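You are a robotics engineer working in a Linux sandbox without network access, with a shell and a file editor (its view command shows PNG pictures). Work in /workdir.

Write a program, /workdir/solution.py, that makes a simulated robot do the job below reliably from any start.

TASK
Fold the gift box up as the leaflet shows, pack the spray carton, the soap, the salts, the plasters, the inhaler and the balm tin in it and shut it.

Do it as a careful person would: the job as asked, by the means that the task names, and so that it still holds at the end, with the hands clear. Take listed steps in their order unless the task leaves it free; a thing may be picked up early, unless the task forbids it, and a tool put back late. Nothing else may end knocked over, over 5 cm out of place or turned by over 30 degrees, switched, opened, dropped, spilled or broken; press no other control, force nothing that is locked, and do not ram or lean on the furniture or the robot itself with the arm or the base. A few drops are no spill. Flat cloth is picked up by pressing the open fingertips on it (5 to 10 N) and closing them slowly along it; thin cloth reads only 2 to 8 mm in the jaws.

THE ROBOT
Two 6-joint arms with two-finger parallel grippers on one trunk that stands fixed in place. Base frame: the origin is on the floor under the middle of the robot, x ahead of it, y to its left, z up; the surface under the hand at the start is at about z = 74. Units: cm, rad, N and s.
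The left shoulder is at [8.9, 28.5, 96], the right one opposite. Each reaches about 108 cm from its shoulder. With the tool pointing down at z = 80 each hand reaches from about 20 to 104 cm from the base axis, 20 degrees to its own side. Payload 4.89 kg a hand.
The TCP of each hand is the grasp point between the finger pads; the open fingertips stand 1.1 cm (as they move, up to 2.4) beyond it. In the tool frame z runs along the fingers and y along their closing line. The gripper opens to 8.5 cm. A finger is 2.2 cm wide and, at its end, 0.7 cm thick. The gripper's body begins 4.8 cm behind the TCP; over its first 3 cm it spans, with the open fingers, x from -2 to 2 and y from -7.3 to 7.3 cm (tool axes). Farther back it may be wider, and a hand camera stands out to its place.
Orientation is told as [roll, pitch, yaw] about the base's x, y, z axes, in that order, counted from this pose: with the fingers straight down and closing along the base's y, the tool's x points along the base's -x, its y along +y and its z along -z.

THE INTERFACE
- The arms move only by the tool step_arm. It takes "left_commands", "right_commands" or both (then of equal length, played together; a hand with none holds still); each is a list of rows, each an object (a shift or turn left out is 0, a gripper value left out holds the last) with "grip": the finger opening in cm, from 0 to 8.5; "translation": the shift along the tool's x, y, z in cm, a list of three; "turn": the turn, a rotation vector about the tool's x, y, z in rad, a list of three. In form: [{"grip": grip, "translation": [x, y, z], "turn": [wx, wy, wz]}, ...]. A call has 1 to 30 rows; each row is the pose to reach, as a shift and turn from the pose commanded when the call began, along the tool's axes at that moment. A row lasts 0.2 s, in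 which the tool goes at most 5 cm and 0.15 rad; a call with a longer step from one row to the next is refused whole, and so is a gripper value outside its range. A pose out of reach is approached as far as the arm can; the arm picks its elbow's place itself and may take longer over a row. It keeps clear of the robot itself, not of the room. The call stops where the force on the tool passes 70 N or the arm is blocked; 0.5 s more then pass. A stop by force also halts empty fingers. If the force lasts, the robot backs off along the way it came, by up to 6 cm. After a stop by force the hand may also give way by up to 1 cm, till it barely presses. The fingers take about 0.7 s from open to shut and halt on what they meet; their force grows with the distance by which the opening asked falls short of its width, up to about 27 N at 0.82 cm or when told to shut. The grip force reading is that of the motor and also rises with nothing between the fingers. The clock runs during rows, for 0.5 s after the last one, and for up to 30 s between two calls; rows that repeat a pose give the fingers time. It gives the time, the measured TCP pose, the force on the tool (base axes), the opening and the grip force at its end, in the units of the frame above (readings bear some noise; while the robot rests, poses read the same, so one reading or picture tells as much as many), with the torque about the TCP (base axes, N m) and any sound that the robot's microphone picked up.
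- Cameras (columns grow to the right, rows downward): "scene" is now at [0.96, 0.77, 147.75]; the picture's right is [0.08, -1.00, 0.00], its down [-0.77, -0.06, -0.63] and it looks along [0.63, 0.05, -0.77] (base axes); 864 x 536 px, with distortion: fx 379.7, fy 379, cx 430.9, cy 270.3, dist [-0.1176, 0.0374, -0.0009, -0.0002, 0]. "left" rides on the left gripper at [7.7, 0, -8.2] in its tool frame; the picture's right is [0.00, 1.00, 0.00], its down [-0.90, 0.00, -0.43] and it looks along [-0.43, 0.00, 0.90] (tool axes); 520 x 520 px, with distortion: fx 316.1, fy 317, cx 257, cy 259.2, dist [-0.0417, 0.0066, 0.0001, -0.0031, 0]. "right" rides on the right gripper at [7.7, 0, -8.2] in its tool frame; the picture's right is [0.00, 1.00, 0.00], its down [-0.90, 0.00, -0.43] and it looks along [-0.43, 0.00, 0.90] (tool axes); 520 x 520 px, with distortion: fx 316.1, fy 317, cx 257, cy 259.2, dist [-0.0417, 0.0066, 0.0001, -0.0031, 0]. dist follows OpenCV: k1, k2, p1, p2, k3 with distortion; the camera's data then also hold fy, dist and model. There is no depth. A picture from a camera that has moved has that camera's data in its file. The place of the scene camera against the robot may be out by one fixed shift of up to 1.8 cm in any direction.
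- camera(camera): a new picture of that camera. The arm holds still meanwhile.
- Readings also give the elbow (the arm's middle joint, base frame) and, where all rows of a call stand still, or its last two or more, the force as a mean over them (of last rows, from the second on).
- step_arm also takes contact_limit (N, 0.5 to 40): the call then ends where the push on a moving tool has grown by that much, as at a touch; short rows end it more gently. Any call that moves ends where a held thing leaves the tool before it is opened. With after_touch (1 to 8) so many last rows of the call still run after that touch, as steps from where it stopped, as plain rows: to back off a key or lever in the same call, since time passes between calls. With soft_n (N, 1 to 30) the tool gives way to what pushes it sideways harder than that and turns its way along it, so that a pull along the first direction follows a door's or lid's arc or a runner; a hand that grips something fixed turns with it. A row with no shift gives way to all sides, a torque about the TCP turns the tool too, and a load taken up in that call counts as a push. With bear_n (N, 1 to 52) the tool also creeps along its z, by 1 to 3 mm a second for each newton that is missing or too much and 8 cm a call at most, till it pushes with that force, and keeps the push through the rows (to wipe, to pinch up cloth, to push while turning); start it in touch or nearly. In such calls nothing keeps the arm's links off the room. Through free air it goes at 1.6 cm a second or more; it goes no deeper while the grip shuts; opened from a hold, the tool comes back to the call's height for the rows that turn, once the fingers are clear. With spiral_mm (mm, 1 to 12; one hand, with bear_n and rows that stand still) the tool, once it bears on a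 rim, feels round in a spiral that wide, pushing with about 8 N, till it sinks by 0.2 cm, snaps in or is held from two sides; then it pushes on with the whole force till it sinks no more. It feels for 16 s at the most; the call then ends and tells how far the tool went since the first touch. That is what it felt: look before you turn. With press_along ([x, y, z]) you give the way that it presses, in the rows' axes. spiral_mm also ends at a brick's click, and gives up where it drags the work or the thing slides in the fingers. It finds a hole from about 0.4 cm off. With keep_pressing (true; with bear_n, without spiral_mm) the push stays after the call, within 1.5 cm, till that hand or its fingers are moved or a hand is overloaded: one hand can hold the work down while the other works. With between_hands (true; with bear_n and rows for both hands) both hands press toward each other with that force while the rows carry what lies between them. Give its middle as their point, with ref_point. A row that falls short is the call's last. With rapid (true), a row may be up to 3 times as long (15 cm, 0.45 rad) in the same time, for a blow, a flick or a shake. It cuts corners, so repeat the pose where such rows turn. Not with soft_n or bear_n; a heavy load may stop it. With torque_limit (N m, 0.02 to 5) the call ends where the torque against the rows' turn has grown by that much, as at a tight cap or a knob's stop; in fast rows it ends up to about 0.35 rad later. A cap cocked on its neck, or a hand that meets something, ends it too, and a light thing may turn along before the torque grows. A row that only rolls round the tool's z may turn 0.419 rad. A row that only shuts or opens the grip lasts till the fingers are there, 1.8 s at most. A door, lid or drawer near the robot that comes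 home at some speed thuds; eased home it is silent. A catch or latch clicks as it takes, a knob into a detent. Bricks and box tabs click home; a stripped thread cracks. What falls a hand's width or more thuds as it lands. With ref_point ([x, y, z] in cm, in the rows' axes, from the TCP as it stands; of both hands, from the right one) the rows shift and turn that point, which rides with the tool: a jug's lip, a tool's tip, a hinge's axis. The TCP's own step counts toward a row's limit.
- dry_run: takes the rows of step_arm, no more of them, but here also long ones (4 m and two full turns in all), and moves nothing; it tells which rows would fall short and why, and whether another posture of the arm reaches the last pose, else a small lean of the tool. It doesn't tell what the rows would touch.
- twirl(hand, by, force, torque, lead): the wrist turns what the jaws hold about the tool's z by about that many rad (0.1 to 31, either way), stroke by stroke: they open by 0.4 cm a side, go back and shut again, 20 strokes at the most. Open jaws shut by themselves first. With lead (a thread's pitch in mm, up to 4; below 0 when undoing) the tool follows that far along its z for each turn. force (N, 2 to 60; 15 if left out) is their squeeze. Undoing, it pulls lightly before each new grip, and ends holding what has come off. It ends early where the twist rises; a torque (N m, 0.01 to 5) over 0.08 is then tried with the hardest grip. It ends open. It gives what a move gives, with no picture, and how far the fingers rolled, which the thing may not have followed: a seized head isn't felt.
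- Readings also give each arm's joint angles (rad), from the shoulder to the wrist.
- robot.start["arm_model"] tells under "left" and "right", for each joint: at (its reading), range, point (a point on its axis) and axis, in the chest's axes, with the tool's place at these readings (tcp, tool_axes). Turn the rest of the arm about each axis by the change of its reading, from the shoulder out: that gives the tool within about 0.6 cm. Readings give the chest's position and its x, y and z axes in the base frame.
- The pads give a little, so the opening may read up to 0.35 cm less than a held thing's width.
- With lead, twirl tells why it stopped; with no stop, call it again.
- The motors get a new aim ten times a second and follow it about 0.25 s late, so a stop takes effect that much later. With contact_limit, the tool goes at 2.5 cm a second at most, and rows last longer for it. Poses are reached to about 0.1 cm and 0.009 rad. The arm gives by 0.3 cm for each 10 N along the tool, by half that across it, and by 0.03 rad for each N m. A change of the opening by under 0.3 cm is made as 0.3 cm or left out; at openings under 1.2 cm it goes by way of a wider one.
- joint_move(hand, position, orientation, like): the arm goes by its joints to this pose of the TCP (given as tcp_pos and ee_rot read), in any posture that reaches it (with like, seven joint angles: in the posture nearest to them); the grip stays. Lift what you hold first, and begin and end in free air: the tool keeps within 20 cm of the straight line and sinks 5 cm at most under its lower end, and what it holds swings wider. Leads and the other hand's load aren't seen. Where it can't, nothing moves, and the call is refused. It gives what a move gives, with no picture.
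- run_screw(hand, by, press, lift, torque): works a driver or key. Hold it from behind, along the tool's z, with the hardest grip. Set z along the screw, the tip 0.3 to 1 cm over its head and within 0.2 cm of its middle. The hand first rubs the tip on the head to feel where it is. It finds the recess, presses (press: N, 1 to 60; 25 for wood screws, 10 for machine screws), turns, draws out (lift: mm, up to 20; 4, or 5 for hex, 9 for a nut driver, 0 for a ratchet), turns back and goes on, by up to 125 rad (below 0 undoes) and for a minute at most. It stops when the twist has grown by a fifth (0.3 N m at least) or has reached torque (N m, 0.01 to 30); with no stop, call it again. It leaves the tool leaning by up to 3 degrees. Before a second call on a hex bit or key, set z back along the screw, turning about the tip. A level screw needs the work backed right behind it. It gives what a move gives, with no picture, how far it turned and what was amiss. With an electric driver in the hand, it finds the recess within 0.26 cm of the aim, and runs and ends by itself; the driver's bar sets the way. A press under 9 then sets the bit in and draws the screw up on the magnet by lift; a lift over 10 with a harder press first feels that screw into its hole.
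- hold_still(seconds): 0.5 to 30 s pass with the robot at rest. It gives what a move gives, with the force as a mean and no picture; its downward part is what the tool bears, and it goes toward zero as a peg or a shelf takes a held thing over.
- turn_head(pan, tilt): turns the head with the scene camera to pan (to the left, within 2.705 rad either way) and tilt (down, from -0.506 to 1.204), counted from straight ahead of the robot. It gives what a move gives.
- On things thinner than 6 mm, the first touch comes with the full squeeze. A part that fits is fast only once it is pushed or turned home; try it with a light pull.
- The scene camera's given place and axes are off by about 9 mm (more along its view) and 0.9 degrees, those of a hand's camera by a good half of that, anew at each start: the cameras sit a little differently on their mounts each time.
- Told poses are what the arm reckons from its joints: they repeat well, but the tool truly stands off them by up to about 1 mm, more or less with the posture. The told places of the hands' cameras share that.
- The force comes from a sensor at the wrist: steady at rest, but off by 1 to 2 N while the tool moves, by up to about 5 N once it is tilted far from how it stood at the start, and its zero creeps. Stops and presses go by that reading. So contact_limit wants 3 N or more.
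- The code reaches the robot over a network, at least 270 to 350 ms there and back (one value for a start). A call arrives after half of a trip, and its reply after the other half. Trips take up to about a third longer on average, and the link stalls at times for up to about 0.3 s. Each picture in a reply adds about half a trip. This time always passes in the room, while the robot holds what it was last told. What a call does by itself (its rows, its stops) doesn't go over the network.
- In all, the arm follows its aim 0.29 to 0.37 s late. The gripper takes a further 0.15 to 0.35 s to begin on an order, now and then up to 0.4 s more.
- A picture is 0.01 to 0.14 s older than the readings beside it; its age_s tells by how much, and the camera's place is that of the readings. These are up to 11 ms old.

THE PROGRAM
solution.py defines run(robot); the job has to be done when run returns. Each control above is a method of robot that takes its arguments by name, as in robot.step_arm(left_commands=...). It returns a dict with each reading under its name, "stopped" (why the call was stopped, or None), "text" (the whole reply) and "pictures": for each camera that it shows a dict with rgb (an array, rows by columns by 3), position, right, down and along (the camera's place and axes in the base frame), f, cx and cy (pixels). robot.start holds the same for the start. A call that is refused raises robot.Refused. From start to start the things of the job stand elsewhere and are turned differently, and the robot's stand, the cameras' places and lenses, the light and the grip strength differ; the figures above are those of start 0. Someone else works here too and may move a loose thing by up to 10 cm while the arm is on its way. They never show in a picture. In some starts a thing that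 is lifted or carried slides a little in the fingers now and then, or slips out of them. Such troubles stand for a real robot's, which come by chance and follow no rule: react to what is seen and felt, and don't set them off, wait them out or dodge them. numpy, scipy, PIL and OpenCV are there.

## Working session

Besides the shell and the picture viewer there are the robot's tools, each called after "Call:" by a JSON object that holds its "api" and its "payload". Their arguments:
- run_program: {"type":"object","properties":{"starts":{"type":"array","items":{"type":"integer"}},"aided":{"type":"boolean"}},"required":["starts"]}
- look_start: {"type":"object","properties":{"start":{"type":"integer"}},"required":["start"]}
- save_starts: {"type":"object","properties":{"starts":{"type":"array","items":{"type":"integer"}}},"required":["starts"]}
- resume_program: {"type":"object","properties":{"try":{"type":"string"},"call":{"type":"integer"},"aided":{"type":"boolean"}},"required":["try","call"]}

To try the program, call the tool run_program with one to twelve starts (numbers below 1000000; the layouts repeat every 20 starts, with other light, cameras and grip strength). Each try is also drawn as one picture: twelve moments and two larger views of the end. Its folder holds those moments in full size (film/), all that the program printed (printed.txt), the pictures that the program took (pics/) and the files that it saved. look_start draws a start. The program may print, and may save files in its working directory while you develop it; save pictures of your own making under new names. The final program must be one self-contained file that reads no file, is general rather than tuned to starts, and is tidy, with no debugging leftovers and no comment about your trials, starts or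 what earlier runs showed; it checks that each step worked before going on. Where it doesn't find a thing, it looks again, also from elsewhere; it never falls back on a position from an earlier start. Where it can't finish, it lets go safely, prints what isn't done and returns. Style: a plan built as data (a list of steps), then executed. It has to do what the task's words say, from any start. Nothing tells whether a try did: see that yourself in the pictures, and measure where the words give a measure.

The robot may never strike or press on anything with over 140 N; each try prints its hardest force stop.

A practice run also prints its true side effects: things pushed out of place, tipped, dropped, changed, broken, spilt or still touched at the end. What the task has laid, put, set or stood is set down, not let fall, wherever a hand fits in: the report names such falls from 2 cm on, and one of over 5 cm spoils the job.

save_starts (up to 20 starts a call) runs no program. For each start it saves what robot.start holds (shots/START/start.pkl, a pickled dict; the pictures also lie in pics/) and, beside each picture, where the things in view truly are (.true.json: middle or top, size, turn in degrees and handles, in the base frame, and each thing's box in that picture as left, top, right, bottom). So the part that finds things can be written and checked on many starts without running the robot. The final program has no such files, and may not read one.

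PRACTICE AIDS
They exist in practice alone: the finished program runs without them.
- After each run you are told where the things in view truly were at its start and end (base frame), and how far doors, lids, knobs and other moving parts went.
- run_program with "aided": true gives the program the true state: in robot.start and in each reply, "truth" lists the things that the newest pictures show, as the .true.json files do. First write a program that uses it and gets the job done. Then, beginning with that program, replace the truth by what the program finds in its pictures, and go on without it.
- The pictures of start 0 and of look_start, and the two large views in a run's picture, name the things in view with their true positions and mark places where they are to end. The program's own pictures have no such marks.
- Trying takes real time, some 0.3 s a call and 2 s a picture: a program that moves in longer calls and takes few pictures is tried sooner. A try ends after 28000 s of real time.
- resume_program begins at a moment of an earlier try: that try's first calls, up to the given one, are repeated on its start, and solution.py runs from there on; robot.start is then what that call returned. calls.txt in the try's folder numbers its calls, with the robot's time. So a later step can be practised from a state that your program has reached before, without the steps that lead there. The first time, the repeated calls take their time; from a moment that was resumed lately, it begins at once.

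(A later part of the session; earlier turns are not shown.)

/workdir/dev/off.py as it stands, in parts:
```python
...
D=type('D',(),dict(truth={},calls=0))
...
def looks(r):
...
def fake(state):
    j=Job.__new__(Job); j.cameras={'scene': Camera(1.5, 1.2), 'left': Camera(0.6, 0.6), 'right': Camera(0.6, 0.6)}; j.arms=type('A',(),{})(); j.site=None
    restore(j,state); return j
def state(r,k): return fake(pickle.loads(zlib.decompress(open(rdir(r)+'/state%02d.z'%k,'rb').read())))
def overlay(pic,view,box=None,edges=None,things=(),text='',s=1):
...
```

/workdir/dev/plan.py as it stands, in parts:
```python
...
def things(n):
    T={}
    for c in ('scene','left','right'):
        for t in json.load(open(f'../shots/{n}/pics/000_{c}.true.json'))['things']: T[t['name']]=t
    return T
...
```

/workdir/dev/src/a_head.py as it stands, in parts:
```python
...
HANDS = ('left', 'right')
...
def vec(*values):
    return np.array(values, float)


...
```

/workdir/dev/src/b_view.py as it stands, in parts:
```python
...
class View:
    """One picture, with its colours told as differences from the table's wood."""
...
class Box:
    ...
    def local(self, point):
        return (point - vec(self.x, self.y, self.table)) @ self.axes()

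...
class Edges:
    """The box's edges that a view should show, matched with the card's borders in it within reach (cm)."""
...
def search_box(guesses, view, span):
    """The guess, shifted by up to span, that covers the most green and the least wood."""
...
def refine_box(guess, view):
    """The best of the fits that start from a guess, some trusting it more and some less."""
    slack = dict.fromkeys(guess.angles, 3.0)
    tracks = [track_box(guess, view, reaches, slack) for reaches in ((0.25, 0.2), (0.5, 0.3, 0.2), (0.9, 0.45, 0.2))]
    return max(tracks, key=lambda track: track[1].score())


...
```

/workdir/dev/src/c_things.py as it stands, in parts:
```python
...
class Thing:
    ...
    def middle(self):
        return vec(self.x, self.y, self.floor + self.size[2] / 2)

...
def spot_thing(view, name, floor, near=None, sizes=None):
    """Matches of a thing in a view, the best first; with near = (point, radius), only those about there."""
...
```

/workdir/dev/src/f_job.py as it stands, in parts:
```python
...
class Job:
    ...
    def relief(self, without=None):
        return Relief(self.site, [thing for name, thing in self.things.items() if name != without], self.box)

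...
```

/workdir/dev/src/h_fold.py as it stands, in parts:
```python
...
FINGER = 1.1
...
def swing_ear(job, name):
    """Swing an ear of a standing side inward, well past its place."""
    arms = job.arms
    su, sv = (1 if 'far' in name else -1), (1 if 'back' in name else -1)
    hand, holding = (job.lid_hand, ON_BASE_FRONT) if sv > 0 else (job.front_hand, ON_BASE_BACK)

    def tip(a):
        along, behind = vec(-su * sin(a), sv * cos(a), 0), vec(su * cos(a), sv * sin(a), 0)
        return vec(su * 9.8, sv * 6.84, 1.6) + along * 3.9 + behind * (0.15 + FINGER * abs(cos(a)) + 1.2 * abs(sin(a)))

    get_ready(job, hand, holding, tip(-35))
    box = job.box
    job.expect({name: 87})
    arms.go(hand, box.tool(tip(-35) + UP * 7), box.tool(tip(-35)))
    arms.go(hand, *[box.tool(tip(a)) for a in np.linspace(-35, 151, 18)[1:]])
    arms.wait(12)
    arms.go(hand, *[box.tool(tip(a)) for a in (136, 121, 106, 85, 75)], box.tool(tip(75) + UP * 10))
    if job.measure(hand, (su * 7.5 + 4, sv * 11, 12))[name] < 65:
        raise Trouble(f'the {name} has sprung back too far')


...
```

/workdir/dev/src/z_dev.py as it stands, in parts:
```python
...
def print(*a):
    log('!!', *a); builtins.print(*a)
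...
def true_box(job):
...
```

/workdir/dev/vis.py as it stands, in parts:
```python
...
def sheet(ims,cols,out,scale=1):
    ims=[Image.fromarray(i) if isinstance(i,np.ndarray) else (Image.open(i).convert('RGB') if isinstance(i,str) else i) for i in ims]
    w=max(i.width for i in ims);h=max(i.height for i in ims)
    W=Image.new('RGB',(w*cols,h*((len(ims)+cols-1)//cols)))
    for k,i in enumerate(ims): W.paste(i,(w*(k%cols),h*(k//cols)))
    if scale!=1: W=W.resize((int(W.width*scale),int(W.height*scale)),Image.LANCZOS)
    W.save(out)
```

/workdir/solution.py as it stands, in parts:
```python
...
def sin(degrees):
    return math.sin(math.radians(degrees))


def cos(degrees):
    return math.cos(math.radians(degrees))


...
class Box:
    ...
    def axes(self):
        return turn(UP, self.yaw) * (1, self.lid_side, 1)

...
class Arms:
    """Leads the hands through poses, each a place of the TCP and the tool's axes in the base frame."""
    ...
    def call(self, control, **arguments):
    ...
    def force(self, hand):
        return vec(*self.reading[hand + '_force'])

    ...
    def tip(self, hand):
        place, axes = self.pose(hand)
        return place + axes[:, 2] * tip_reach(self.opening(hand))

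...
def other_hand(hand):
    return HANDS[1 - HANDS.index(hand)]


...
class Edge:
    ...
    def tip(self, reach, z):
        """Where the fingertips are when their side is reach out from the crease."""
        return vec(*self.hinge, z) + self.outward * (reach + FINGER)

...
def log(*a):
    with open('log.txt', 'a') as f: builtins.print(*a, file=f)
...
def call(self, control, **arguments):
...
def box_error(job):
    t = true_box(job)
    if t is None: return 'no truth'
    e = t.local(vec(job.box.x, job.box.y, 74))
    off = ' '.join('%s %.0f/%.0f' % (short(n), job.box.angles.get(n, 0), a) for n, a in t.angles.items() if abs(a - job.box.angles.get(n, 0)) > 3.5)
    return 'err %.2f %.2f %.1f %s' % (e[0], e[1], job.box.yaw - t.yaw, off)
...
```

```bash
cd /workdir/dev; ./sm 6; ./lk 044_start6 285:296 3 0.8; sed -n '/^20 /,$p' ../runs/044_start6/log.txt | cut -c1-200 | head -40
```

```text
== 044_start1
  table 73.95 err 0.08 -0.14 0.2  [
  4@72 !! fold the far side up: the finger has slipped off the far side lift 14/1@-0.1 14/-1@0.5 13/-2@1.3 0/-0@2.1
  8@143 !! fold the far front ear in: the far front ear has sprung back too far lift 16/1@-0.1 14/0@0.4 12/0@1.3 12/2@2.2 12/5@3.0 8/5@3.0 7/3@2.9 5/2@2.8 5/1@2.7 4/2@2.5
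  angles 87 3 5 86 88 87 86 60 88 86 87 50 93 91 53 38 89 90 73 | last 24@409
== 044_start2
  table 73.95 err 0.07 -0.15 0.2  [
  7@77 pic 92 ok 101 3 err 0.07 -0.16 0.4 nfe 0/55 | nfe=0
  7@77 !! fold the near front ear in: the near front ear has sprung back too far lift 13/-0@-0.1 14/-1@0.4 12/-2@1.3 14/2@2.2 13/5@3.1 13/6@3.2
  7@77 pic 99 ok 147 12 err 0.08 -0.20 0.3 nfe 0/55
  7@77 pic 103 ok 98 11 err 0.14 -0.14 0.2 nfe -1/55
  22@324 !! pack the salts: there is no room for the fingers round the salts 
  22@324 !! pack the salts: there is no room for the fingers round the salts 
  22@324 !! pack the salts: there is no room for the fingers round the salts 
  22@324 !! pack the salts: there is no room for the fingers round the salts 
  22@324 !! pack the salts: there is no room for the fingers round the salts 
  22@324 !! Not done: pack the salts; pack the spray carton; shut the lid 
  angles 85 85 87 87 0 89 88 85 87 50 91 92 51 38 | last 22@324
== 044_start3
  table 73.98 err -0.05 -0.03 0.2  
  7@90 pic 105 ok 91 14 err -0.02 -0.08 0.6 nfe -1/55 | nfe=-1
  7@90 !! fold the near front ear in: the near front ear has sprung back too far lift 16/2@0.0 17/-0@0.5 13/-1@1.3 14/3@2.3 12/6@3.2
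  7@90 pic 112 ok 164 12 err 0.01 -0.08 0.1 nfe -1/55
  7@90 pic 116 ok 99 13 err 0.03 -0.12 -0.0 nfe -1/55
  22@340 seat 351 salts 0.27 [ 0.07 -0.01  0.69] tilt 0
  angles 83 87 87 89 -1 88 87 87 85 50 93 93 52 37 89 91 72 | last 24@373
== 044_start5
  table 73.97 err 0.12 0.07 -0.0  [
  angles 86 84 89 87 86 89 84 86 50 93 91 52 37 89 91 72 | last 24@363
== 044_start6
  table 73.99 err 0.06 -0.05 -0.1  
  18@245 seat 253 soap 0.00 [ 0.5   0.04 -0.02] tilt 0
  18@245 seat 256 soap 0.23 [ 0.54 -0.   -0.05] tilt 1
  18@245 placed 261 soap True 0.83 0.11 [-0.44  0.    0.01] tilt 0
  20@277 pic 289 LOST 62 25 err 0.27 0.11 0.2 wt 86/81 nfe 86/90
  20@277 pic 292 LOST 31 78 err 0.30 -0.64 1.0 wt 86/81 nfe 86/90
  20@277 pic 295 LOST 31 77 err 0.30 -0.64 1.0 wt 86/81 nfe 86/90
  20@277 !! pack the inhaler: the box is not where it should be 
  20@277 pic 316 LOST 31 79 err 0.30 -0.64 1.0 wt 86/81 nfe 86/90
  20@277 pic 319 LOST 31 78 err 0.30 -0.64 1.0 wt 86/81 nfe 86/90
  20@277 pic 322 LOST 30 75 err 0.30 -0.64 1.0 wt 86/81 nfe 86/90
  20@277 !! pack the inhaler: the box is not where it should be 
  20@277 pic 343 LOST 31 82 err 0.30 -0.64 1.0 wt 86/81 nfe 86/90
  20@277 pic 346 LOST 31 81 err 0.30 -0.64 1.0 wt 86/81 nfe 86/90
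  20@277 pic 349 LOST 31 80 err 0.30 -0.64 1.0 wt 86/81 nfe 86/90
  20@277 !! pack the inhaler: the box is not where it should be 
  20@277 pic 370 LOST 31 79 err 0.30 -0.64 1.0 wt 86/81 nfe 86/90
  20@277 pic 373 LOST 32 79 err 0.30 -0.64 1.0 wt 86/81 nfe 86/90
  20@277 pic 376 LOST 31 77 err 0.30 -0.64 1.0 wt 86/81 nfe 86/90
  20@277 !! pack the inhaler: the box is not where it should be 
  20@277 pic 397 LOST 30 84 err 0.30 -0.64 1.0 wt 86/81 nfe 86/90
  20@277 pic 400 LOST 29 78 err 0.30 -0.64 1.0 wt 86/81 nfe 86/90
  20@277 pic 403 LOST 31 76 err 0.30 -0.64 1.0 wt 86/81 nfe 86/90
  20@277 !! pack the inhaler: the box is not where it should be 
  20@277 !! Not done: pack the inhaler; pack the plasters; pack the salts; pack the spray carton; shut the lid 
  angles 86 85 88 86 88 90 84 85 51 92 93 51 38 | last 20@277
== 044_start8
  table 74.03 err 0.15 0.10 0.0  [-
  20@278 placed 295 inhal True 0.26 0.00 [-0.03 -0.05 -0.03] tilt 0
  23@328 !! pack the spray carton: the fingers have not closed on the middle of the spray carton 
  23@328 pic 352 ok 77 11 err 0.40 0.24 0.0 wt 87/81
  23@328 seat 352 spray 0.01 [0.14 0.02 0.44] tilt 0
  angles 84 86 88 87 88 90 86 84 50 93 92 51 37 89 91 86 | last 24@357
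[286, 289, 290, 292, 293, 295, 296]
20 pack the inhaler: call 277 t 692
   seat 286 inhal 0.14 [ 0.22 -0.03  0.08] tilt 0
   pic 289 LOST 62 25 err 0.27 0.11 0.2 wt 86/81 nfe 86/90
   pic 292 LOST 31 78 err 0.30 -0.64 1.0 wt 86/81 nfe 86/90
   pic 295 LOST 31 77 err 0.30 -0.64 1.0 wt 86/81 nfe 86/90
!! pack the inhaler: the box is not where it should be
   seat 313 inhal 0.04 [0.15 0.01 0.07] tilt 0
   pic 316 LOST 31 79 err 0.30 -0.64 1.0 wt 86/81 nfe 86/90
   pic 319 LOST 31 78 err 0.30 -0.64 1.0 wt 86/81 nfe 86/90
   pic 322 LOST 30 75 err 0.30 -0.64 1.0 wt 86/81 nfe 86/90
!! pack the inhaler: the box is not where it should be
   seat 340 inhal 0.00 [ 0.17 -0.01 -0.07] tilt 0
   pic 343 LOST 31 82 err 0.30 -0.64 1.0 wt 86/81 nfe 86/90
   pic 346 LOST 31 81 err 0.30 -0.64 1.0 wt 86/81 nfe 86/90
   pic 349 LOST 31 80 err 0.30 -0.64 1.0 wt 86/81 nfe 86/90
!! pack the inhaler: the box is not where it should be
   seat 367 inhal 0.04 [0.09 0.01 0.06] tilt 0
   pic 370 LOST 31 79 err 0.30 -0.64 1.0 wt 86/81 nfe 86/90
   pic 373 LOST 32 79 err 0.30 -0.64 1.0 wt 86/81 nfe 86/90
   pic 376 LOST 31 77 err 0.30 -0.64 1.0 wt 86/81 nfe 86/90
!! pack the inhaler: the box is not where it should be
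   seat 394 inhal 0.00 [0.1  0.03 0.03] tilt 0
   pic 397 LOST 30 84 err 0.30 -0.64 1.0 wt 86/81 nfe 86/90
   pic 400 LOST 29 78 err 0.30 -0.64 1.0 wt 86/81 nfe 86/90
   pic 403 LOST 31 76 err 0.30 -0.64 1.0 wt 86/81 nfe 86/90
!! pack the inhaler: the box is not where it should be
!! Not done: pack the inhaler; pack the plasters; pack the salts; pack the spray carton; shut the lid
```

View /tmp/a.png

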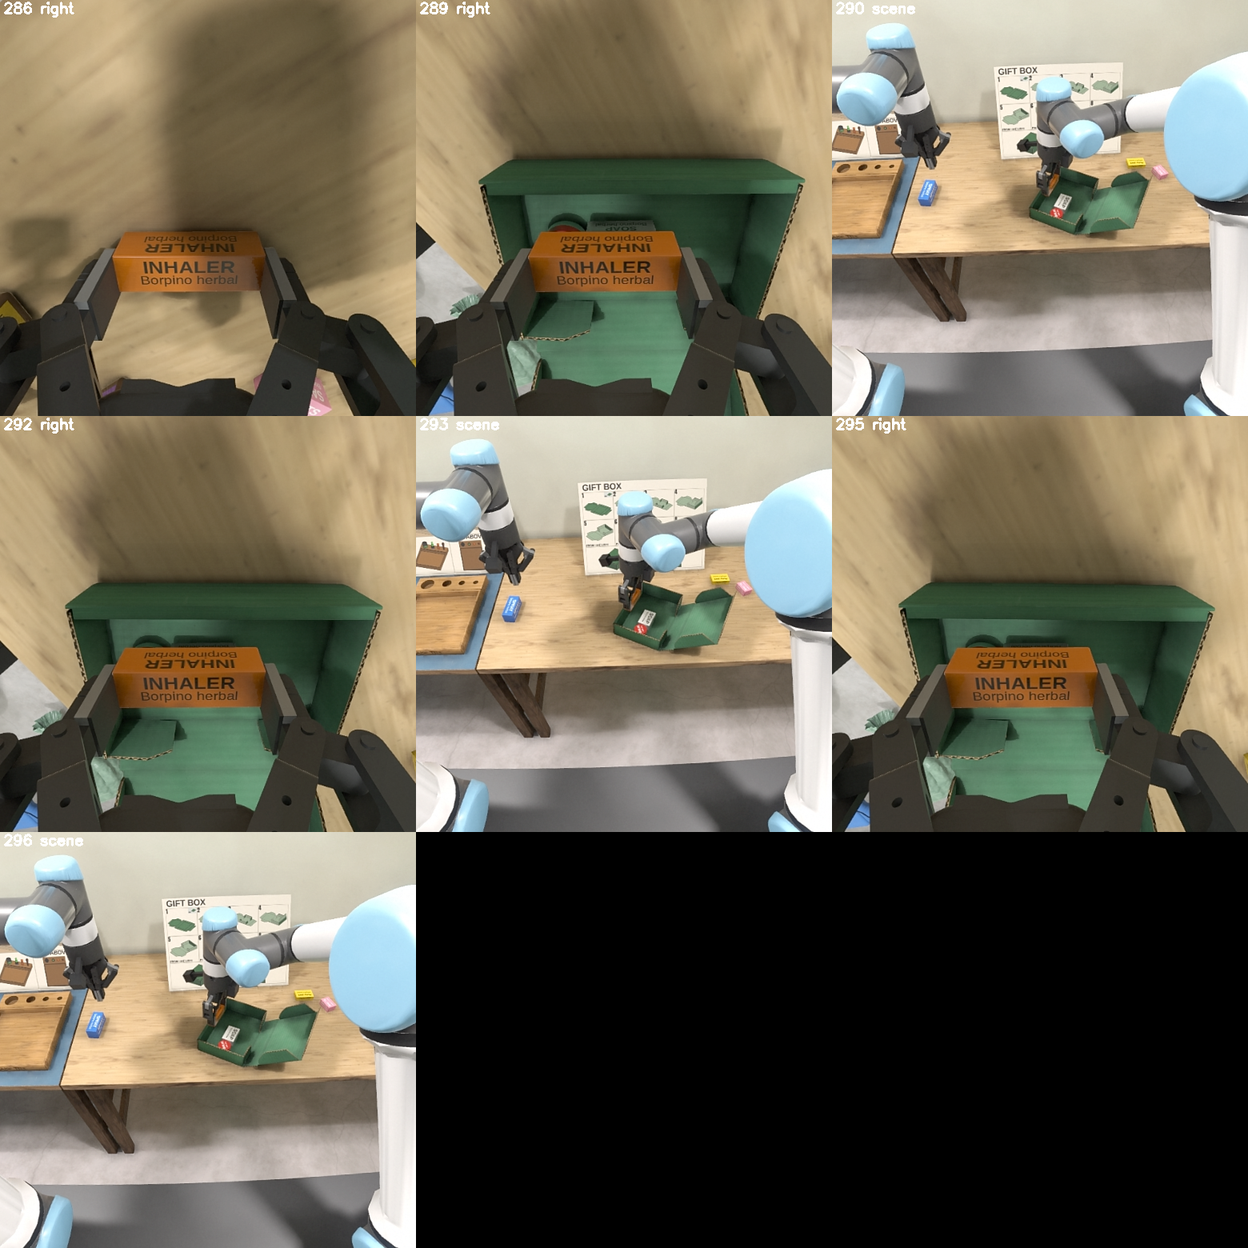

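```bash
cd /workdir/dev; cat > t_a.py <<'EOF'
from off import *
L={l['call']:l for l in looks('044_start6')}
ims=[]
for c in (289,292):
    l=L[c]; j=fake(l['state']); D.truth=l['truth']; v=View(l['pic'],j.cameras[l['camera']])
    t=true_box(j); print(j.box.x-t.x,j.box.y-t.y,j.box.yaw-t.yaw)
    e=Edges(j.box,v,0.2); print(e.found,e.missing)
    ims.append(overlay(l['pic'],v,j.box,e,s=1.4))
    b,e=refine_box(j.box,v); print(e.found,e.missing,b.x-t.x,b.y-t.y,b.yaw-t.yaw)
    ims.append(overlay(l['pic'],v,b,e,s=1.4))
    g=search_box([j.box],v,3); b,e=refine_box(g,v); print('search',g.x-t.x,g.y-t.y,e.found,e.missing,b.x-t.x,b.y-t.y,b.yaw-t.yaw)
sheet(ims[:2],2,'/tmp/a.png',1)
EOF
python3 t_a.py
```

```text
0.18431135593061754 -0.21779953755293668 0.1817890718384625
62 25
64 28 0.12614912181247462 -0.21157308430927912 0.28411145419511996
search -0.015688644069385305 -0.017799537552937394 65 28 0.1148684463070424 -0.20957304662338316 0.307919472209921
0.5660322319543738 0.42874958548518194 1.026360828850251
31 78
61 33 0.11859511426856528 -0.21730500799344732 0.2697207603726959
search -0.03396776804562762 -0.1712504145148177 61 32 0.11295384667185004 -0.2200499068442081 0.27277037796594783
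```

View /tmp/a.png

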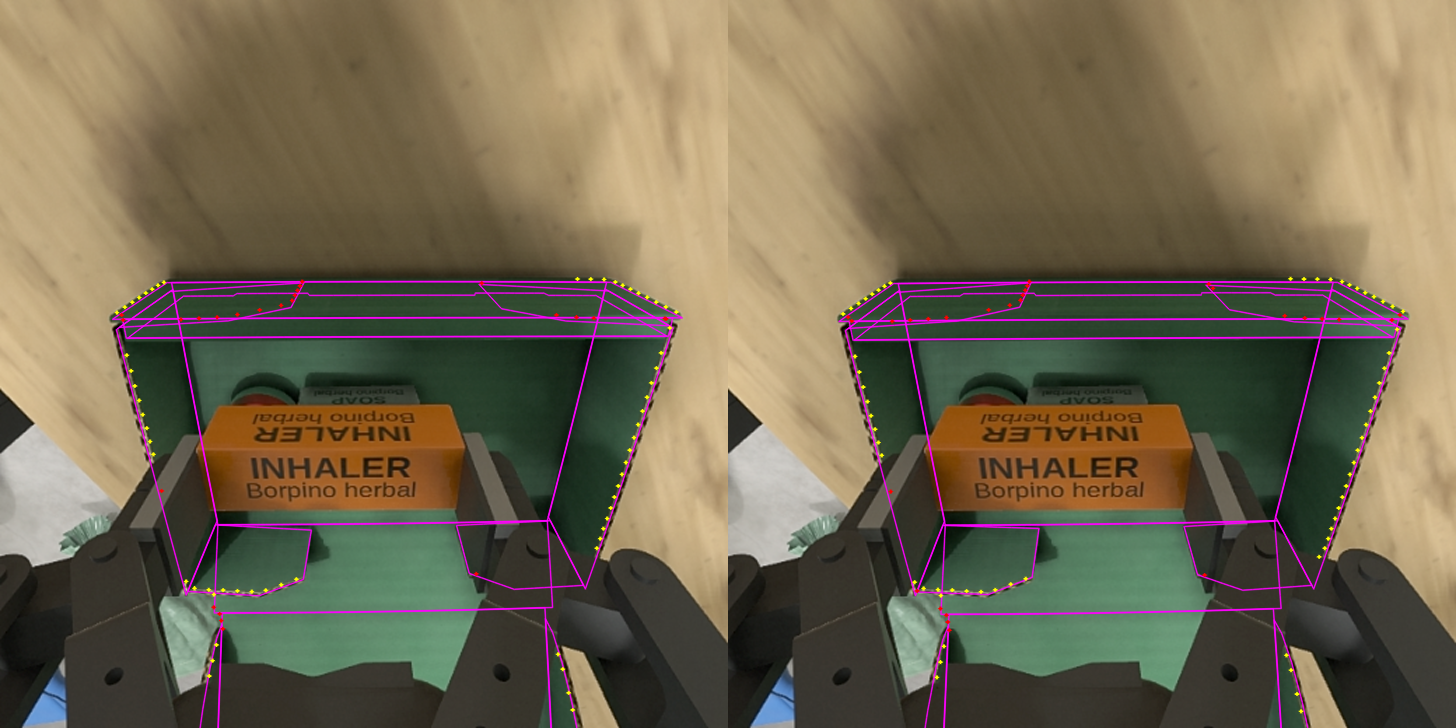

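```bash
cd /workdir/dev; cat > t_b.py <<'EOF'
from off import *
for r in sys.argv[1:]:
    L=looks(r); print(r); p=None
    for l in L:
        if not l['state']['box'] or l['camera']=='scene': continue
        j=fake(l['state']); D.truth=l['truth']; t=true_box(j)
        if t is None: continue
        if p is not None:
            d=p.local(vec(t.x,t.y,74)); 
            if np.hypot(*d[:2])>0.25 or abs(t.yaw-p.yaw)>0.8: print('  call',l['call'],'moved',d[:2],'%.1f'%((t.yaw-p.yaw)*t.lid_side),'unsure',j.unsure, {h:t.local(l['pose'][h][0]) for h in HANDS})
        else: print('  first %.1f %.1f %.1f side %d'%(t.x,t.y,t.yaw,t.lid_side))
        p=t
EOF
python3 t_b.py 044_start1 044_start2 044_start3 044_start5 044_start6 044_start8 042_start0 042_start4
```

```text
044_start1
  first 59.9 -1.2 16.8 side -1
  call 47 moved [-1.41 -0.53] -0.7 unsure () {'left': array([ 1.83, -7.2 , 16.37]), 'right': array([-0.4 , 20.89, 14.39])}
  call 72 moved [0.29 0.09] -0.0 unsure ('near side',) {'left': array([ 0.12, -4.87,  2.35]), 'right': array([-11.07,  -0.29,  14.37])}
  call 151 moved [0.34 1.58] 8.3 unsure ('far front ear',) {'left': array([  9.28, -14.23,  14.32]), 'right': array([0.44, 3.57, 2.35])}
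  call 158 moved [-0.17 -0.23] -0.0 unsure () {'left': array([ -0.38, -34.47,  24.46]), 'right': array([ 2.16,  3.58, 18.42])}
  call 271 moved [0.39 0.06] -0.6 unsure ('near wing',) {'left': array([-0.08, 15.12,  2.3 ]), 'right': array([-10.74,  18.62,  14.37])}
044_start2
  first 46.7 -12.5 7.5 side 1
  call 43 moved [ 0.4  -0.05] 0.0 unsure ('near side',) {'left': array([-10.98,  -0.13,  14.37]), 'right': array([-0.03, -4.91,  2.35])}
  call 92 moved [0.01 1.61] -9.8 unsure ('near front ear',) {'left': array([-0.06,  3.32,  2.31]), 'right': array([ -1.22, -13.08,  14.4 ])}
  call 217 moved [0.3  0.01] -0.6 unsure ('near wing',) {'left': array([-10.72,  18.87,  14.32]), 'right': array([-0.02, 15.29,  2.33])}
044_start3
  first 51.9 -7.5 11.0 side 1
  call 57 moved [0.41 0.02] 0.0 unsure ('near side',) {'left': array([-11.25,  -0.17,  14.32]), 'right': array([-0.02, -4.74,  2.38])}
  call 105 moved [0.01 1.63] -9.3 unsure ('near front ear',) {'left': array([-0.31,  3.25,  2.38]), 'right': array([ -1.47, -13.07,  14.39])}
  call 112 moved [-0.21 -0.19] 0.0 unsure () {'left': array([ 2.17,  3.57, 18.38]), 'right': array([ -6.74, -33.66,  24.29])}
  call 235 moved [0.3  0.09] -0.6 unsure ('near wing',) {'left': array([-10.89,  18.88,  14.33]), 'right': array([-0.08, 15.33,  2.35])}
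044_start5
  first 64.8 -3.0 -9.7 side -1
  call 29 moved [-2.7  -0.96] -0.6 unsure () {'left': array([ 1.39, -7.02, 16.32]), 'right': array([-0.88, 20.94, 14.43])}
  call 54 moved [ 0.49 -0.08] -0.0 unsure ('near side',) {'left': array([ 0.03, -4.61,  2.35]), 'right': array([-11.04,   0.02,  14.34])}
  call 226 moved [ 0.4  -0.06] -0.0 unsure ('near wing',) {'left': array([-0.  , 15.4 ,  2.35]), 'right': array([-10.7 ,  18.92,  14.41])}
044_start6
  first 60.3 -9.1 -28.9 side -1
  call 44 moved [ 0.45 -0.02] -0.3 unsure ('near side',) {'left': array([ 0.13, -4.89,  2.38]), 'right': array([-11.16,  -0.11,  14.34])}
  call 206 moved [ 0.45 -0.01] -0.0 unsure ('near wing',) {'left': array([ 0.05, 15.44,  2.36]), 'right': array([-10.59,  19.01,  14.43])}
044_start8
  first 57.0 8.4 -16.8 side -1
  call 46 moved [ 0.38 -0.12] -0.5 unsure ('near side',) {'left': array([ 0.13, -4.65,  2.43]), 'right': array([-11.05,   0.01,  14.43])}
  call 207 moved [0.32 0.01] -0.6 unsure ('near wing',) {'left': array([ 0.18, 15.49,  2.44]), 'right': array([-10.57,  19.06,  14.47])}
042_start0
  first 54.3 14.7 7.5 side -1
  call 27 moved [-1.19 -0.16] -0.0 unsure () {'left': array([ 1.43, -6.96, 16.46]), 'right': array([-0.53, 20.97, 14.46])}
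  call 50 moved [ 0.31 -0.06] -0.6 unsure ('near side',) {'left': array([ 0.17, -4.63,  2.45]), 'right': array([-11.1 ,  -0.06,  14.51])}
  call 203 moved [0.4  0.06] -0.6 unsure ('near wing',) {'left': array([-0.07, 15.38,  2.45]), 'right': array([-10.94,  18.85,  14.37])}
042_start4
  first 57.6 3.4 -32.7 side -1
  call 78 moved [ 0.31 -0.08] -0.0 unsure ('near side',) {'left': array([ 0.06, -4.7 ,  2.39]), 'right': array([-11.01,   0.1 ,  14.46])}
  call 252 moved [ 0.31 -0.07] -0.5 unsure ('near wing',) {'left': array([ 0.06, 15.38,  2.36]), 'right': array([-10.74,  18.97,  14.44])}
```

```bash
cd /workdir/dev; python3 t_b.py 042_start1 042_start2 042_start3 043_start3 042_start5 | grep -v "near side\|near wing"; ./mk dev stop=7 from=044_start2:7; cat >> ../solution.py <<'EOF'

_go = Arms.go
def go(self, hand, *poses, **o):
    if len(poses) == 17:
        for i, p in enumerate(poses):
            _go(self, hand, p, **o)
            log('   sweep', i, self.force(hand) @ D.job.box.axes(), D.job.box.local(self.tip(hand)), self.force(other_hand(hand)) @ D.job.box.axes())
            if i in (5, 9, 11, 13, 16):
                self.call('camera', camera='scene'); self.call('camera', camera=hand); t = true_box(D.job); log('     ', t.angles.get('near side'), t.angles.get('near front ear'), box_error(D.job))
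        raise SystemExit
    return _go(self, hand, *poses, **o)
Arms.go = go
EOF
```

```text
042_start1
  first 59.9 -1.2 16.8 side -1
042_start2
  first 46.7 -12.5 7.5 side 1
042_start3
  first 51.9 -7.5 11.0 side 1
043_start3
  first 52.5 -7.4 11.0 side 1
042_start5
  first 64.8 -3.0 -9.7 side -1
  call 27 moved [-2.82 -1.04] -0.6 unsure () {'left': array([ 1.58, -6.92, 16.34]), 'right': array([-0.76, 21.05, 14.44])}
  call 293 moved [  3.59 -25.35] -0.6 unsure () {'left': array([-13.68,  -7.42,  24.59]), 'right': array([-5.82, 21.28,  9.65])}
  call 320 moved [ 0.21 -0.64] -0.0 unsure () {'left': array([-13.97,  -6.56,  24.59]), 'right': array([-5.85, 22.09,  9.42])}
044_start2 call 77
```

Call:
{"api": "resume_program", "payload": {"try": "044_start2", "call": 77, "aided": true}}

```text
start 2: the program ran to its end; ended at 269 s after 37 calls; force stops 0; side effects: gift box is still touched; gift box left front ear is still touched; picture: runs/045_start2/film.png
truly, at the start (base frame, cm): gift box middle [46.7, -12.5, 74.1], turned 8.0 degrees; spray carton middle [40.3, 25.5, 75.6], turned -11.0 degrees; gift box inside top [46.7, -12.4, 74.3], turned 8.0 degrees; soap middle [39.4, 40.3, 75.0], turned -84.0 degrees; salts middle [61.8, 2.2, 75.1], turned 83.0 degrees; plasters middle [42.9, -36.3, 74.8], turned 16.0 degrees; inhaler middle [60.0, -40.9, 75.1], turned 116.0 degrees; balm tin middle [58.0, 33.3, 74.9], turned -60.0 degrees; gift box right front ear middle [60.0, -20.6, 74.1], turned to -0.0 degrees (shut 90.0, open 0.0); gift box inner wall middle [48.7, -27.4, 74.1], turned to 0.0 degrees (shut 90.0, open 0.0); gift box wall top middle [48.4, -24.8, 74.1], turned to -0.0 degrees (shut 90.0, open 0.0); gift box lid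 flap middle [43.1, 14.4, 74.1], turned to 0.0 degrees (shut 90.0, open 0.0); gift box right side middle [58.7, -10.9, 74.1], turned to 0.0 degrees (shut 90.0, open 0.0); gift box front wall middle [48.0, -22.0, 74.1], turned to -0.0 degrees (shut 90.0, open 0.0); gift box right lid wing middle [55.1, 7.7, 74.1], turned to 0.0 degrees (shut 90.0, open 0.0); box leaflet middle [75.8, -1.5, 87.3], turned -88.0 degrees
truly, at the end (base frame, cm): gift box middle [47.0, -12.6, 74.1], turned 7.0 degrees; spray carton middle [40.3, 25.5, 75.6], turned -11.0 degrees; gift box inside top [47.0, -12.5, 74.3], turned 7.0 degrees; soap middle [39.4, 40.3, 75.0], turned -84.0 degrees; salts middle [61.8, 2.2, 75.1], turned 83.0 degrees; plasters middle [42.9, -36.3, 74.8], turned 16.0 degrees; gift box left front ear middle [39.4, -18.1, 76.7], turned to 144.8 degrees (shut 90.0, open 0.0); gift box back wall middle [45.8, -3.1, 74.1], turned to 0.2 degrees (shut 90.0, open 0.0); gift box left side middle [37.2, -13.9, 76.5], turned to 83.6 degrees (shut 90.0, open 0.0); gift box right back ear middle [53.4, -4.8, 76.9], turned to 88.0 degrees (shut 90.0, open 0.0); gift box left back ear middle [38.9, -6.6, 76.8], turned to 86.1 degrees (shut 90.0, open 0.0); gift box front wall middle [48.3, -22.1, 74.2], turned to -0.0 degrees (shut 90.0, open 0.0); gift box right side middle [57.0, -11.3, 76.5], turned to 81.0 degrees (shut 90.0, open 0.0); gift box wall top middle [48.6, -24.8, 74.2], turned to -0.0 degrees (shut 90.0, open 0.0); gift box inner wall middle [49.0, -27.5, 74.2], turned to -0.0 degrees (shut 90.0, open 0.0); gift box lid middle [44.6, 5.8, 74.2], turned to -0.1 degrees (shut 90.0, open 0.0)
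truly, parts that move: gift box right front ear turns from 90 (shut) to 0 (open) degrees: -0 at the start, -17.3 to -0 on the way, -5.5 at the end; gift box inner wall turns from 90 (shut) to 0 (open) degrees: 0 at the start, 0 to 0 on the way, -0 at the end; gift box wall top turns from 90 (shut) to 0 (open) degrees: -0 at the start, -0 to -0 on the way, -0 at the end; gift box lid flap turns from 90 (shut) to 0 (open) degrees: 0 at the start, 0 to 0 on the way, -0 at the end; gift box right side turns from 90 (shut) to 0 (open) degrees: 0 at the start, 0 to 142.2 on the way, 81 at the end; gift box front wall turns from 90 (shut) to 0 (open) degrees: -0 at the start, -0 to 0.1 on the way, -0 at the end; gift box right lid wing turns from 90 (shut) to 0 (open) degrees: 0 at the start, 0 to 0 on the way, 0 at the end; gift box lid turns from 90 (shut) to 0 (open) degrees: 0 at the start, -0.1 to 0 on the way, -0.1 at the end
```

```bash
cd /workdir/dev; ./lg 1; ./lk 045_start2 0:999 4 0.7
```

```text
== 045_start2
7 fold the near front ear in: call 77 t 222
   pic 82 ok 164 1 err 0.08 -0.11 0.1 
   pic 86 ok 98 1 err 0.08 -0.13 -0.1 
   sweep 0 [-1.56  1.21  0.6 ] [-12.89  -9.68   1.65] [-9.51  4.45 41.9 ]
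   sweep 1 [-1.14  0.55  0.4 ] [-12.12 -10.22   1.59] [-9.71  4.48 42.1 ]
   sweep 2 [-1.29  0.17  0.9 ] [-11.19 -10.63   1.58] [-9.35  4.13 41.7 ]
   sweep 3 [-1.86  1.25  0.4 ] [-10.59 -10.85   1.58] [-9.15  4.1  41.6 ]
   sweep 4 [-2.56 -0.28  0.3 ] [-10.02 -10.99   1.61] [-8.96  3.98 41.6 ]
   sweep 5 [-2.87 -0.34  0.2 ] [ -9.31 -11.02   1.59] [-9.    3.68 41.7 ]
      89.5 24.7 err 0.08 -0.13 -0.1 nfe 87/25 ns 82/90
   sweep 6 [-2.32 -0.81  0.1 ] [ -8.54 -10.86   1.64] [-8.31  3.59 41.  ]
   sweep 7 [-1.53 -0.11  0.1 ] [ -7.8  -10.57   1.61] [-8.51  3.62 41.3 ]
   sweep 8 [-1.8   0.13  0.9 ] [ -7.05 -10.08   1.62] [-8.31  3.59 41.4 ]
   sweep 9 [-1.61  0.01  0.1 ] [-6.51 -9.38  1.59] [-8.24  3.38 41.  ]
      91.6 72.2 err 0.08 -0.13 -0.1 nfe 87/72 ns 82/92
   sweep 10 [-1.24 -1.05  0.9 ] [-6.08 -8.56  1.58] [-7.81  3.53 41.2 ]
   sweep 11 [-0.83 -1.    0.6 ] [-5.77 -7.8   1.61] [-7.82  2.72 41.  ]
      91.7 96.6 err 0.08 -0.13 -0.1 nfe 87/97 ns 82/92
   sweep 12 [-1.02 -1.68  0.6 ] [-5.57 -7.22  1.65] [-7.99  2.95 41.2 ]
   sweep 13 [-0.72 -0.92  1.  ] [-5.55 -6.45  1.6 ] [-7.79  2.92 41.3 ]
      91.1 117.5 err 0.08 -0.13 -0.1 nfe 87/118 ns 82/91
   sweep 14 [-1.18 -0.55  1.  ] [-5.59 -5.74  1.6 ] [-7.13  3.34 41.1 ]
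   sweep 15 [-0.82 -0.9   0.7 ] [-5.93 -4.96  1.65] [-7.59  2.9  41.  ]
   sweep 16 [-0.33 -0.97  0.8 ] [-6.41 -4.25  1.63] [-7.92  2.74 41.1 ]
      83.6 144.8 err 0.08 -0.13 -0.1 nfe 87/145
[82, 86, 94, 95, 100, 101, 104, 105, 108, 109, 113, 114]
```

View /tmp/a.png

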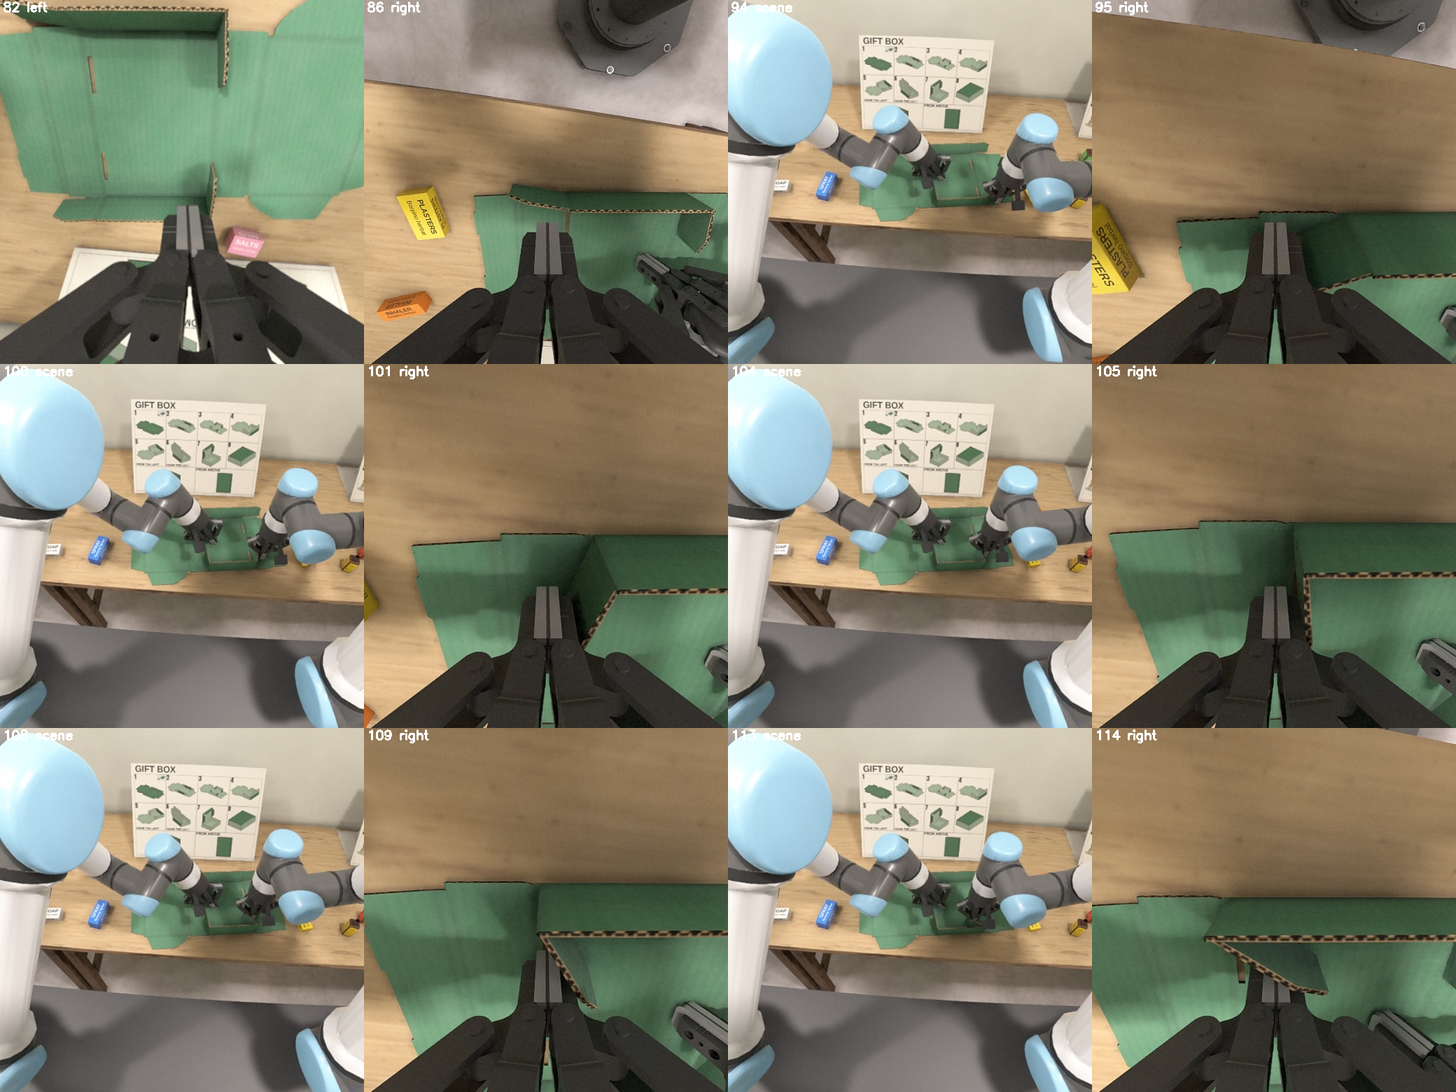

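```bash
cd /workdir/dev; python3 - <<'EOF'
import re
p='src/h_fold.py'; s=open(p).read()
s=s.replace('''    """Swing an ear of a standing side inward, well past its place."""
''','''    """Swing an ear of a standing side inward, well past its place.

    Halfway the finger slides toward the crease. That draws the side outward, which lifts the ear over the slot.
    """
''')
s=s.replace('''        return vec(su * 9.8, sv * 6.84, 1.6) + along * 3.9 + behind * (0.15 + FINGER * abs(cos(a)) + 1.2 * abs(sin(a)))
''','''        lever, gap = np.interp(a, (50, 105, 151), (4.5, 2.8, 3.9)), 0.15 + FINGER * abs(cos(a)) + 1.2 * abs(sin(a))
        return vec(su * 9.8, sv * 6.84, 1.6) + along * lever + behind * gap
''')
open(p,'w').write(s)
EOF
./mk dev stop=7 from=044_start2:7; cat >> ../solution.py <<'EOF'

_go = Arms.go
def go(self, hand, *poses, **o):
    if len(poses) == 17:
        for i, p in enumerate(poses):
            _go(self, hand, p, **o)
            log('   sweep', i, self.force(hand) @ D.job.box.axes(), D.job.box.local(self.tip(hand)), self.force(other_hand(hand)) @ D.job.box.axes())
            if i in (7, 8, 9, 10, 11, 12, 13, 16):
                self.call('camera', camera=hand); t = true_box(D.job); log('     ', t.angles.get('near side'), t.angles.get('near front ear'), box_error(D.job))
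        raise SystemExit
    return _go(self, hand, *poses, **o)
Arms.go = go
EOF
```

```text
044_start2 call 77
```

Call:
{"api": "resume_program", "payload": {"try": "044_start2", "call": 77, "aided": true}}

```text
start 2: the program ran to its end; ended at 268 s after 35 calls; force stops 0; side effects: gift box is still touched; gift box left front ear is still touched; picture: runs/046_start2/film.png
truly, at the start (base frame, cm): gift box middle [46.7, -12.5, 74.1], turned 8.0 degrees; spray carton middle [40.3, 25.5, 75.6], turned -11.0 degrees; gift box inside top [46.7, -12.4, 74.3], turned 8.0 degrees; soap middle [39.4, 40.3, 75.0], turned -84.0 degrees; salts middle [61.8, 2.2, 75.1], turned 83.0 degrees; plasters middle [42.9, -36.3, 74.8], turned 16.0 degrees; inhaler middle [60.0, -40.9, 75.1], turned 116.0 degrees; balm tin middle [58.0, 33.3, 74.9], turned -60.0 degrees; gift box right front ear middle [60.0, -20.6, 74.1], turned to -0.0 degrees (shut 90.0, open 0.0); gift box inner wall middle [48.7, -27.4, 74.1], turned to 0.0 degrees (shut 90.0, open 0.0); gift box wall top middle [48.4, -24.8, 74.1], turned to -0.0 degrees (shut 90.0, open 0.0); gift box lid flap middle [43.1, 14.4, 74.1], turned to 0.0 degrees (shut 90.0, open 0.0); gift box right side middle [58.7, -10.9, 74.1], turned to 0.0 degrees (shut 90.0, open 0.0); gift box front wall middle [48.0, -22.0, 74.1], turned to -0.0 degrees (shut 90.0, open 0.0); gift box right lid wing middle [55.1, 7.7, 74.1], turned to 0.0 degrees (shut 90.0, open 0.0); box leaflet middle [75.8, -1.5, 87.3], turned -88.0 degrees
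truly, at the end (base frame, cm): gift box middle [47.0, -12.6, 74.1], turned 7.0 degrees; spray carton middle [40.3, 25.5, 75.6], turned -11.0 degrees; gift box inside top [47.0, -12.5, 74.3], turned 7.0 degrees; soap middle [39.4, 40.3, 75.0], turned -84.0 degrees; salts middle [61.8, 2.2, 75.1], turned 83.0 degrees; plasters middle [42.9, -36.3, 74.8], turned 16.0 degrees; gift box left front ear middle [39.5, -18.1, 76.7], turned to 143.1 degrees (shut 90.0, open 0.0); gift box back wall middle [45.8, -3.1, 74.1], turned to 0.2 degrees (shut 90.0, open 0.0); gift box left side middle [37.2, -13.9, 76.5], turned to 83.6 degrees (shut 90.0, open 0.0); gift box right back ear middle [53.4, -4.8, 76.9], turned to 88.0 degrees (shut 90.0, open 0.0); gift box left back ear middle [38.9, -6.6, 76.8], turned to 86.1 degrees (shut 90.0, open 0.0); gift box front wall middle [48.3, -22.1, 74.2], turned to 0.1 degrees (shut 90.0, open 0.0); gift box right side middle [57.0, -11.3, 76.5], turned to 81.0 degrees (shut 90.0, open 0.0); gift box wall top middle [48.6, -24.9, 74.2], turned to -0.0 degrees (shut 90.0, open 0.0); gift box inner wall middle [49.0, -27.5, 74.2], turned to -0.0 degrees (shut 90.0, open 0.0); gift box lid middle [44.6, 5.8, 74.2], turned to -0.1 degrees (shut 90.0, open 0.0)
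truly, parts that move: gift box right front ear turns from 90 (shut) to 0 (open) degrees: -0 at the start, -5.5 to -0 on the way, -5.5 at the end; gift box inner wall turns from 90 (shut) to 0 (open) degrees: 0 at the start, 0 to 0 on the way, -0 at the end; gift box wall top turns from 90 (shut) to 0 (open) degrees: -0 at the start, -0 to -0 on the way, -0 at the end; gift box lid flap turns from 90 (shut) to 0 (open) degrees: 0 at the start, 0 to 0 on the way, 0 at the end; gift box right side turns from 90 (shut) to 0 (open) degrees: 0 at the start, 0 to 81 on the way, 81 at the end; gift box front wall turns from 90 (shut) to 0 (open) degrees: -0 at the start, -0 to 0.1 on the way, 0.1 at the end; gift box right lid wing turns from 90 (shut) to 0 (open) degrees: 0 at the start, 0 to 0 on the way, 0 at the end; gift box left side turns from 90 (shut) to 0 (open) degrees: 82.2 at the start, 82.2 to 90.8 on the way, 83.6 at the end
```

```bash
cd /workdir/dev; ./lg 1 | tail -20
```

```text
   sweep 5 [-1.66 -0.39  1.5 ] [ -8.86 -11.6    1.54] [-8.37  3.9  41.6 ]
   sweep 6 [-2.56 -0.28  0.7 ] [ -8.06 -11.4    1.57] [-7.85  4.03 41.2 ]
   sweep 7 [-1.5  -0.71  0.8 ] [ -7.27 -10.94   1.56] [-7.81  3.53 41.  ]
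      None 48.7 err 0.10 -0.11 -0.1 nfe 87/49
   sweep 8 [-1.96 -1.16  0.5 ] [ -6.88 -10.22   1.59] [-7.03  4.13 40.9 ]
      90.7 60.4 err 0.10 -0.11 -0.1 nfe 87/60 ns 82/91
   sweep 9 [-1.04 -0.27  0.8 ] [-6.49 -9.4   1.57] [-6.5   4.36 41.  ]
      90.7 73.2 err 0.10 -0.11 -0.1 nfe 87/73 ns 82/91
   sweep 10 [-0.44 -1.05  0.8 ] [-6.41 -8.57  1.54] [-6.45  3.96 41.  ]
      89.3 85.2 err 0.10 -0.11 -0.1 ns 82/89
   sweep 11 [-0.11 -1.6   1.1 ] [-6.55 -8.    1.6 ] [-6.05  3.9  40.8 ]
      88.6 95.1 err 0.10 -0.11 -0.1 nfe 87/95 ns 82/89
   sweep 12 [-1.03 -0.98  0.1 ] [-6.5  -7.56  1.6 ] [-6.3   3.53 40.8 ]
      88.2 103.9 err 0.10 -0.11 -0.1 nfe 87/104 ns 82/88
   sweep 13 [-0.97 -1.29  0.7 ] [-6.17 -6.9   1.56] [-5.99  3.59 41.  ]
      88.0 114.0 err 0.10 -0.11 -0.1 nfe 87/114 ns 82/88
   sweep 14 [-0.91 -0.79  0.8 ] [-5.97 -6.16  1.56] [-5.88  3.68 40.6 ]
   sweep 15 [-0.04 -0.3   1.  ] [-6.   -5.22  1.58] [-6.25  3.12 40.7 ]
   sweep 16 [ 0.14 -1.23  0.9 ] [-6.32 -4.29  1.61] [-5.72  3.36 40.9 ]
      83.6 143.1 err 0.10 -0.11 -0.1 nfe 87/143
```

```bash
cd /workdir/dev; cat > t_a.py <<'EOF'
from off import *
L=[l for l in looks('044_start6') if 245<=l['call']<=261]
ims=[]
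for l in L:
    j=fake(l['state']); D.truth=l['truth']; v=View(l['pic'],j.cameras[l['camera']]); t=l['truth'].get('soap')
    m=spot_thing(v,'soap',j.box.table)
    print(l['call'],t and (t['centre'],t['yaw']),[(round(a.x,2),round(a.y,2),round(a.yaw),round(a.score,2)) for a in m[:2]])
    im=overlay(l['pic'],v,things=m[:1],text=str(l['call'])); im[v.white]=(im[v.white]*(1,0.6,1)).astype(np.uint8); ims.append(im)
j=state('044_start2',22); r=j.relief('salts'); t=j.things['salts']; print(j.box.local(t.middle()),t.yaw-j.box.yaw)
import t_sv
sheet(ims,3,'/tmp/a.png',0.9)
EOF
sed -i '/^import t_sv/d' t_a.py; python3 t_a.py; cat t_room.py
```

```text
245 ([58.2, 14.8, 75.0], 168.0) []
247 ([58.2, 14.8, 75.0], 168.0) [(np.float64(58.31), np.float64(14.68), 168, np.float64(0.99)), (np.float64(101.27), np.float64(23.56), 85, np.float64(0.11))]
249 ([58.2, 14.8, 75.0], 168.0) [(np.float64(58.66), np.float64(14.6), 167, np.float64(0.73)), (np.float64(83.86), np.float64(6.05), 104, np.float64(0.12))]
253 ([58.2, 14.8, 75.0], 167.0) [(np.float64(58.44), np.float64(14.45), 164, np.float64(0.42))]
256 ([59.6, -8.5, 82.3], 152.0) [(np.float64(83.67), np.float64(-18.82), 104, np.float64(0.09)), (np.float64(62.12), np.float64(-11.54), 153, np.float64(0.09))]
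261 ([59.7, -8.6, 75.3], 153.0) [(np.float64(59.91), np.float64(-8.79), 153, np.float64(1.0))]
[14.49 13.87  1.1 ] 86.57467932398454
from t_sv import *
ims=[]
for r in sys.argv[1:]:
    L=looks(r); j=Job.__new__(Job); j.cameras={'scene': Camera(1.5, 1.2), 'left': Camera(0.6, 0.6), 'right': Camera(0.6, 0.6)}
    j.arms=FA(L); j.things={}; j.seen=set(); j.unsure=(); j.packed=set(); j.holds={}; D.truth={}
    survey(j); t=time.time(); sh=roomy_place(j); pts=np.vstack([e.room(j.box,1.2)+sh for e in EDGES.values()])
    im=relief_pic(j); P=lambda p:(int(j.site.grid.shape[1]-1-(p[1]+90)/0.35-20),int(j.site.grid.shape[0]-1-(p[0]-15)/0.35-20))
    for p in pts[pts[:,2]<76]: cv2.circle(im,P(p),0,(255,0,0))
    for k,th in j.things.items():
        if th.blocks(pts): cv2.line(im,P(th.middle()),P(free_spot(j,th)),(255,255,255))
    print(r,sh,[(k[:4],th.blocks(pts),best_grasp(j,th,(BY_ENDS if k=='inhaler' else ACROSS,)).margin) for k,th in j.things.items()],'%.1f'%(time.time()-t))
    ims.append(im)
sheet(ims,3,'/tmp/a.png')
```

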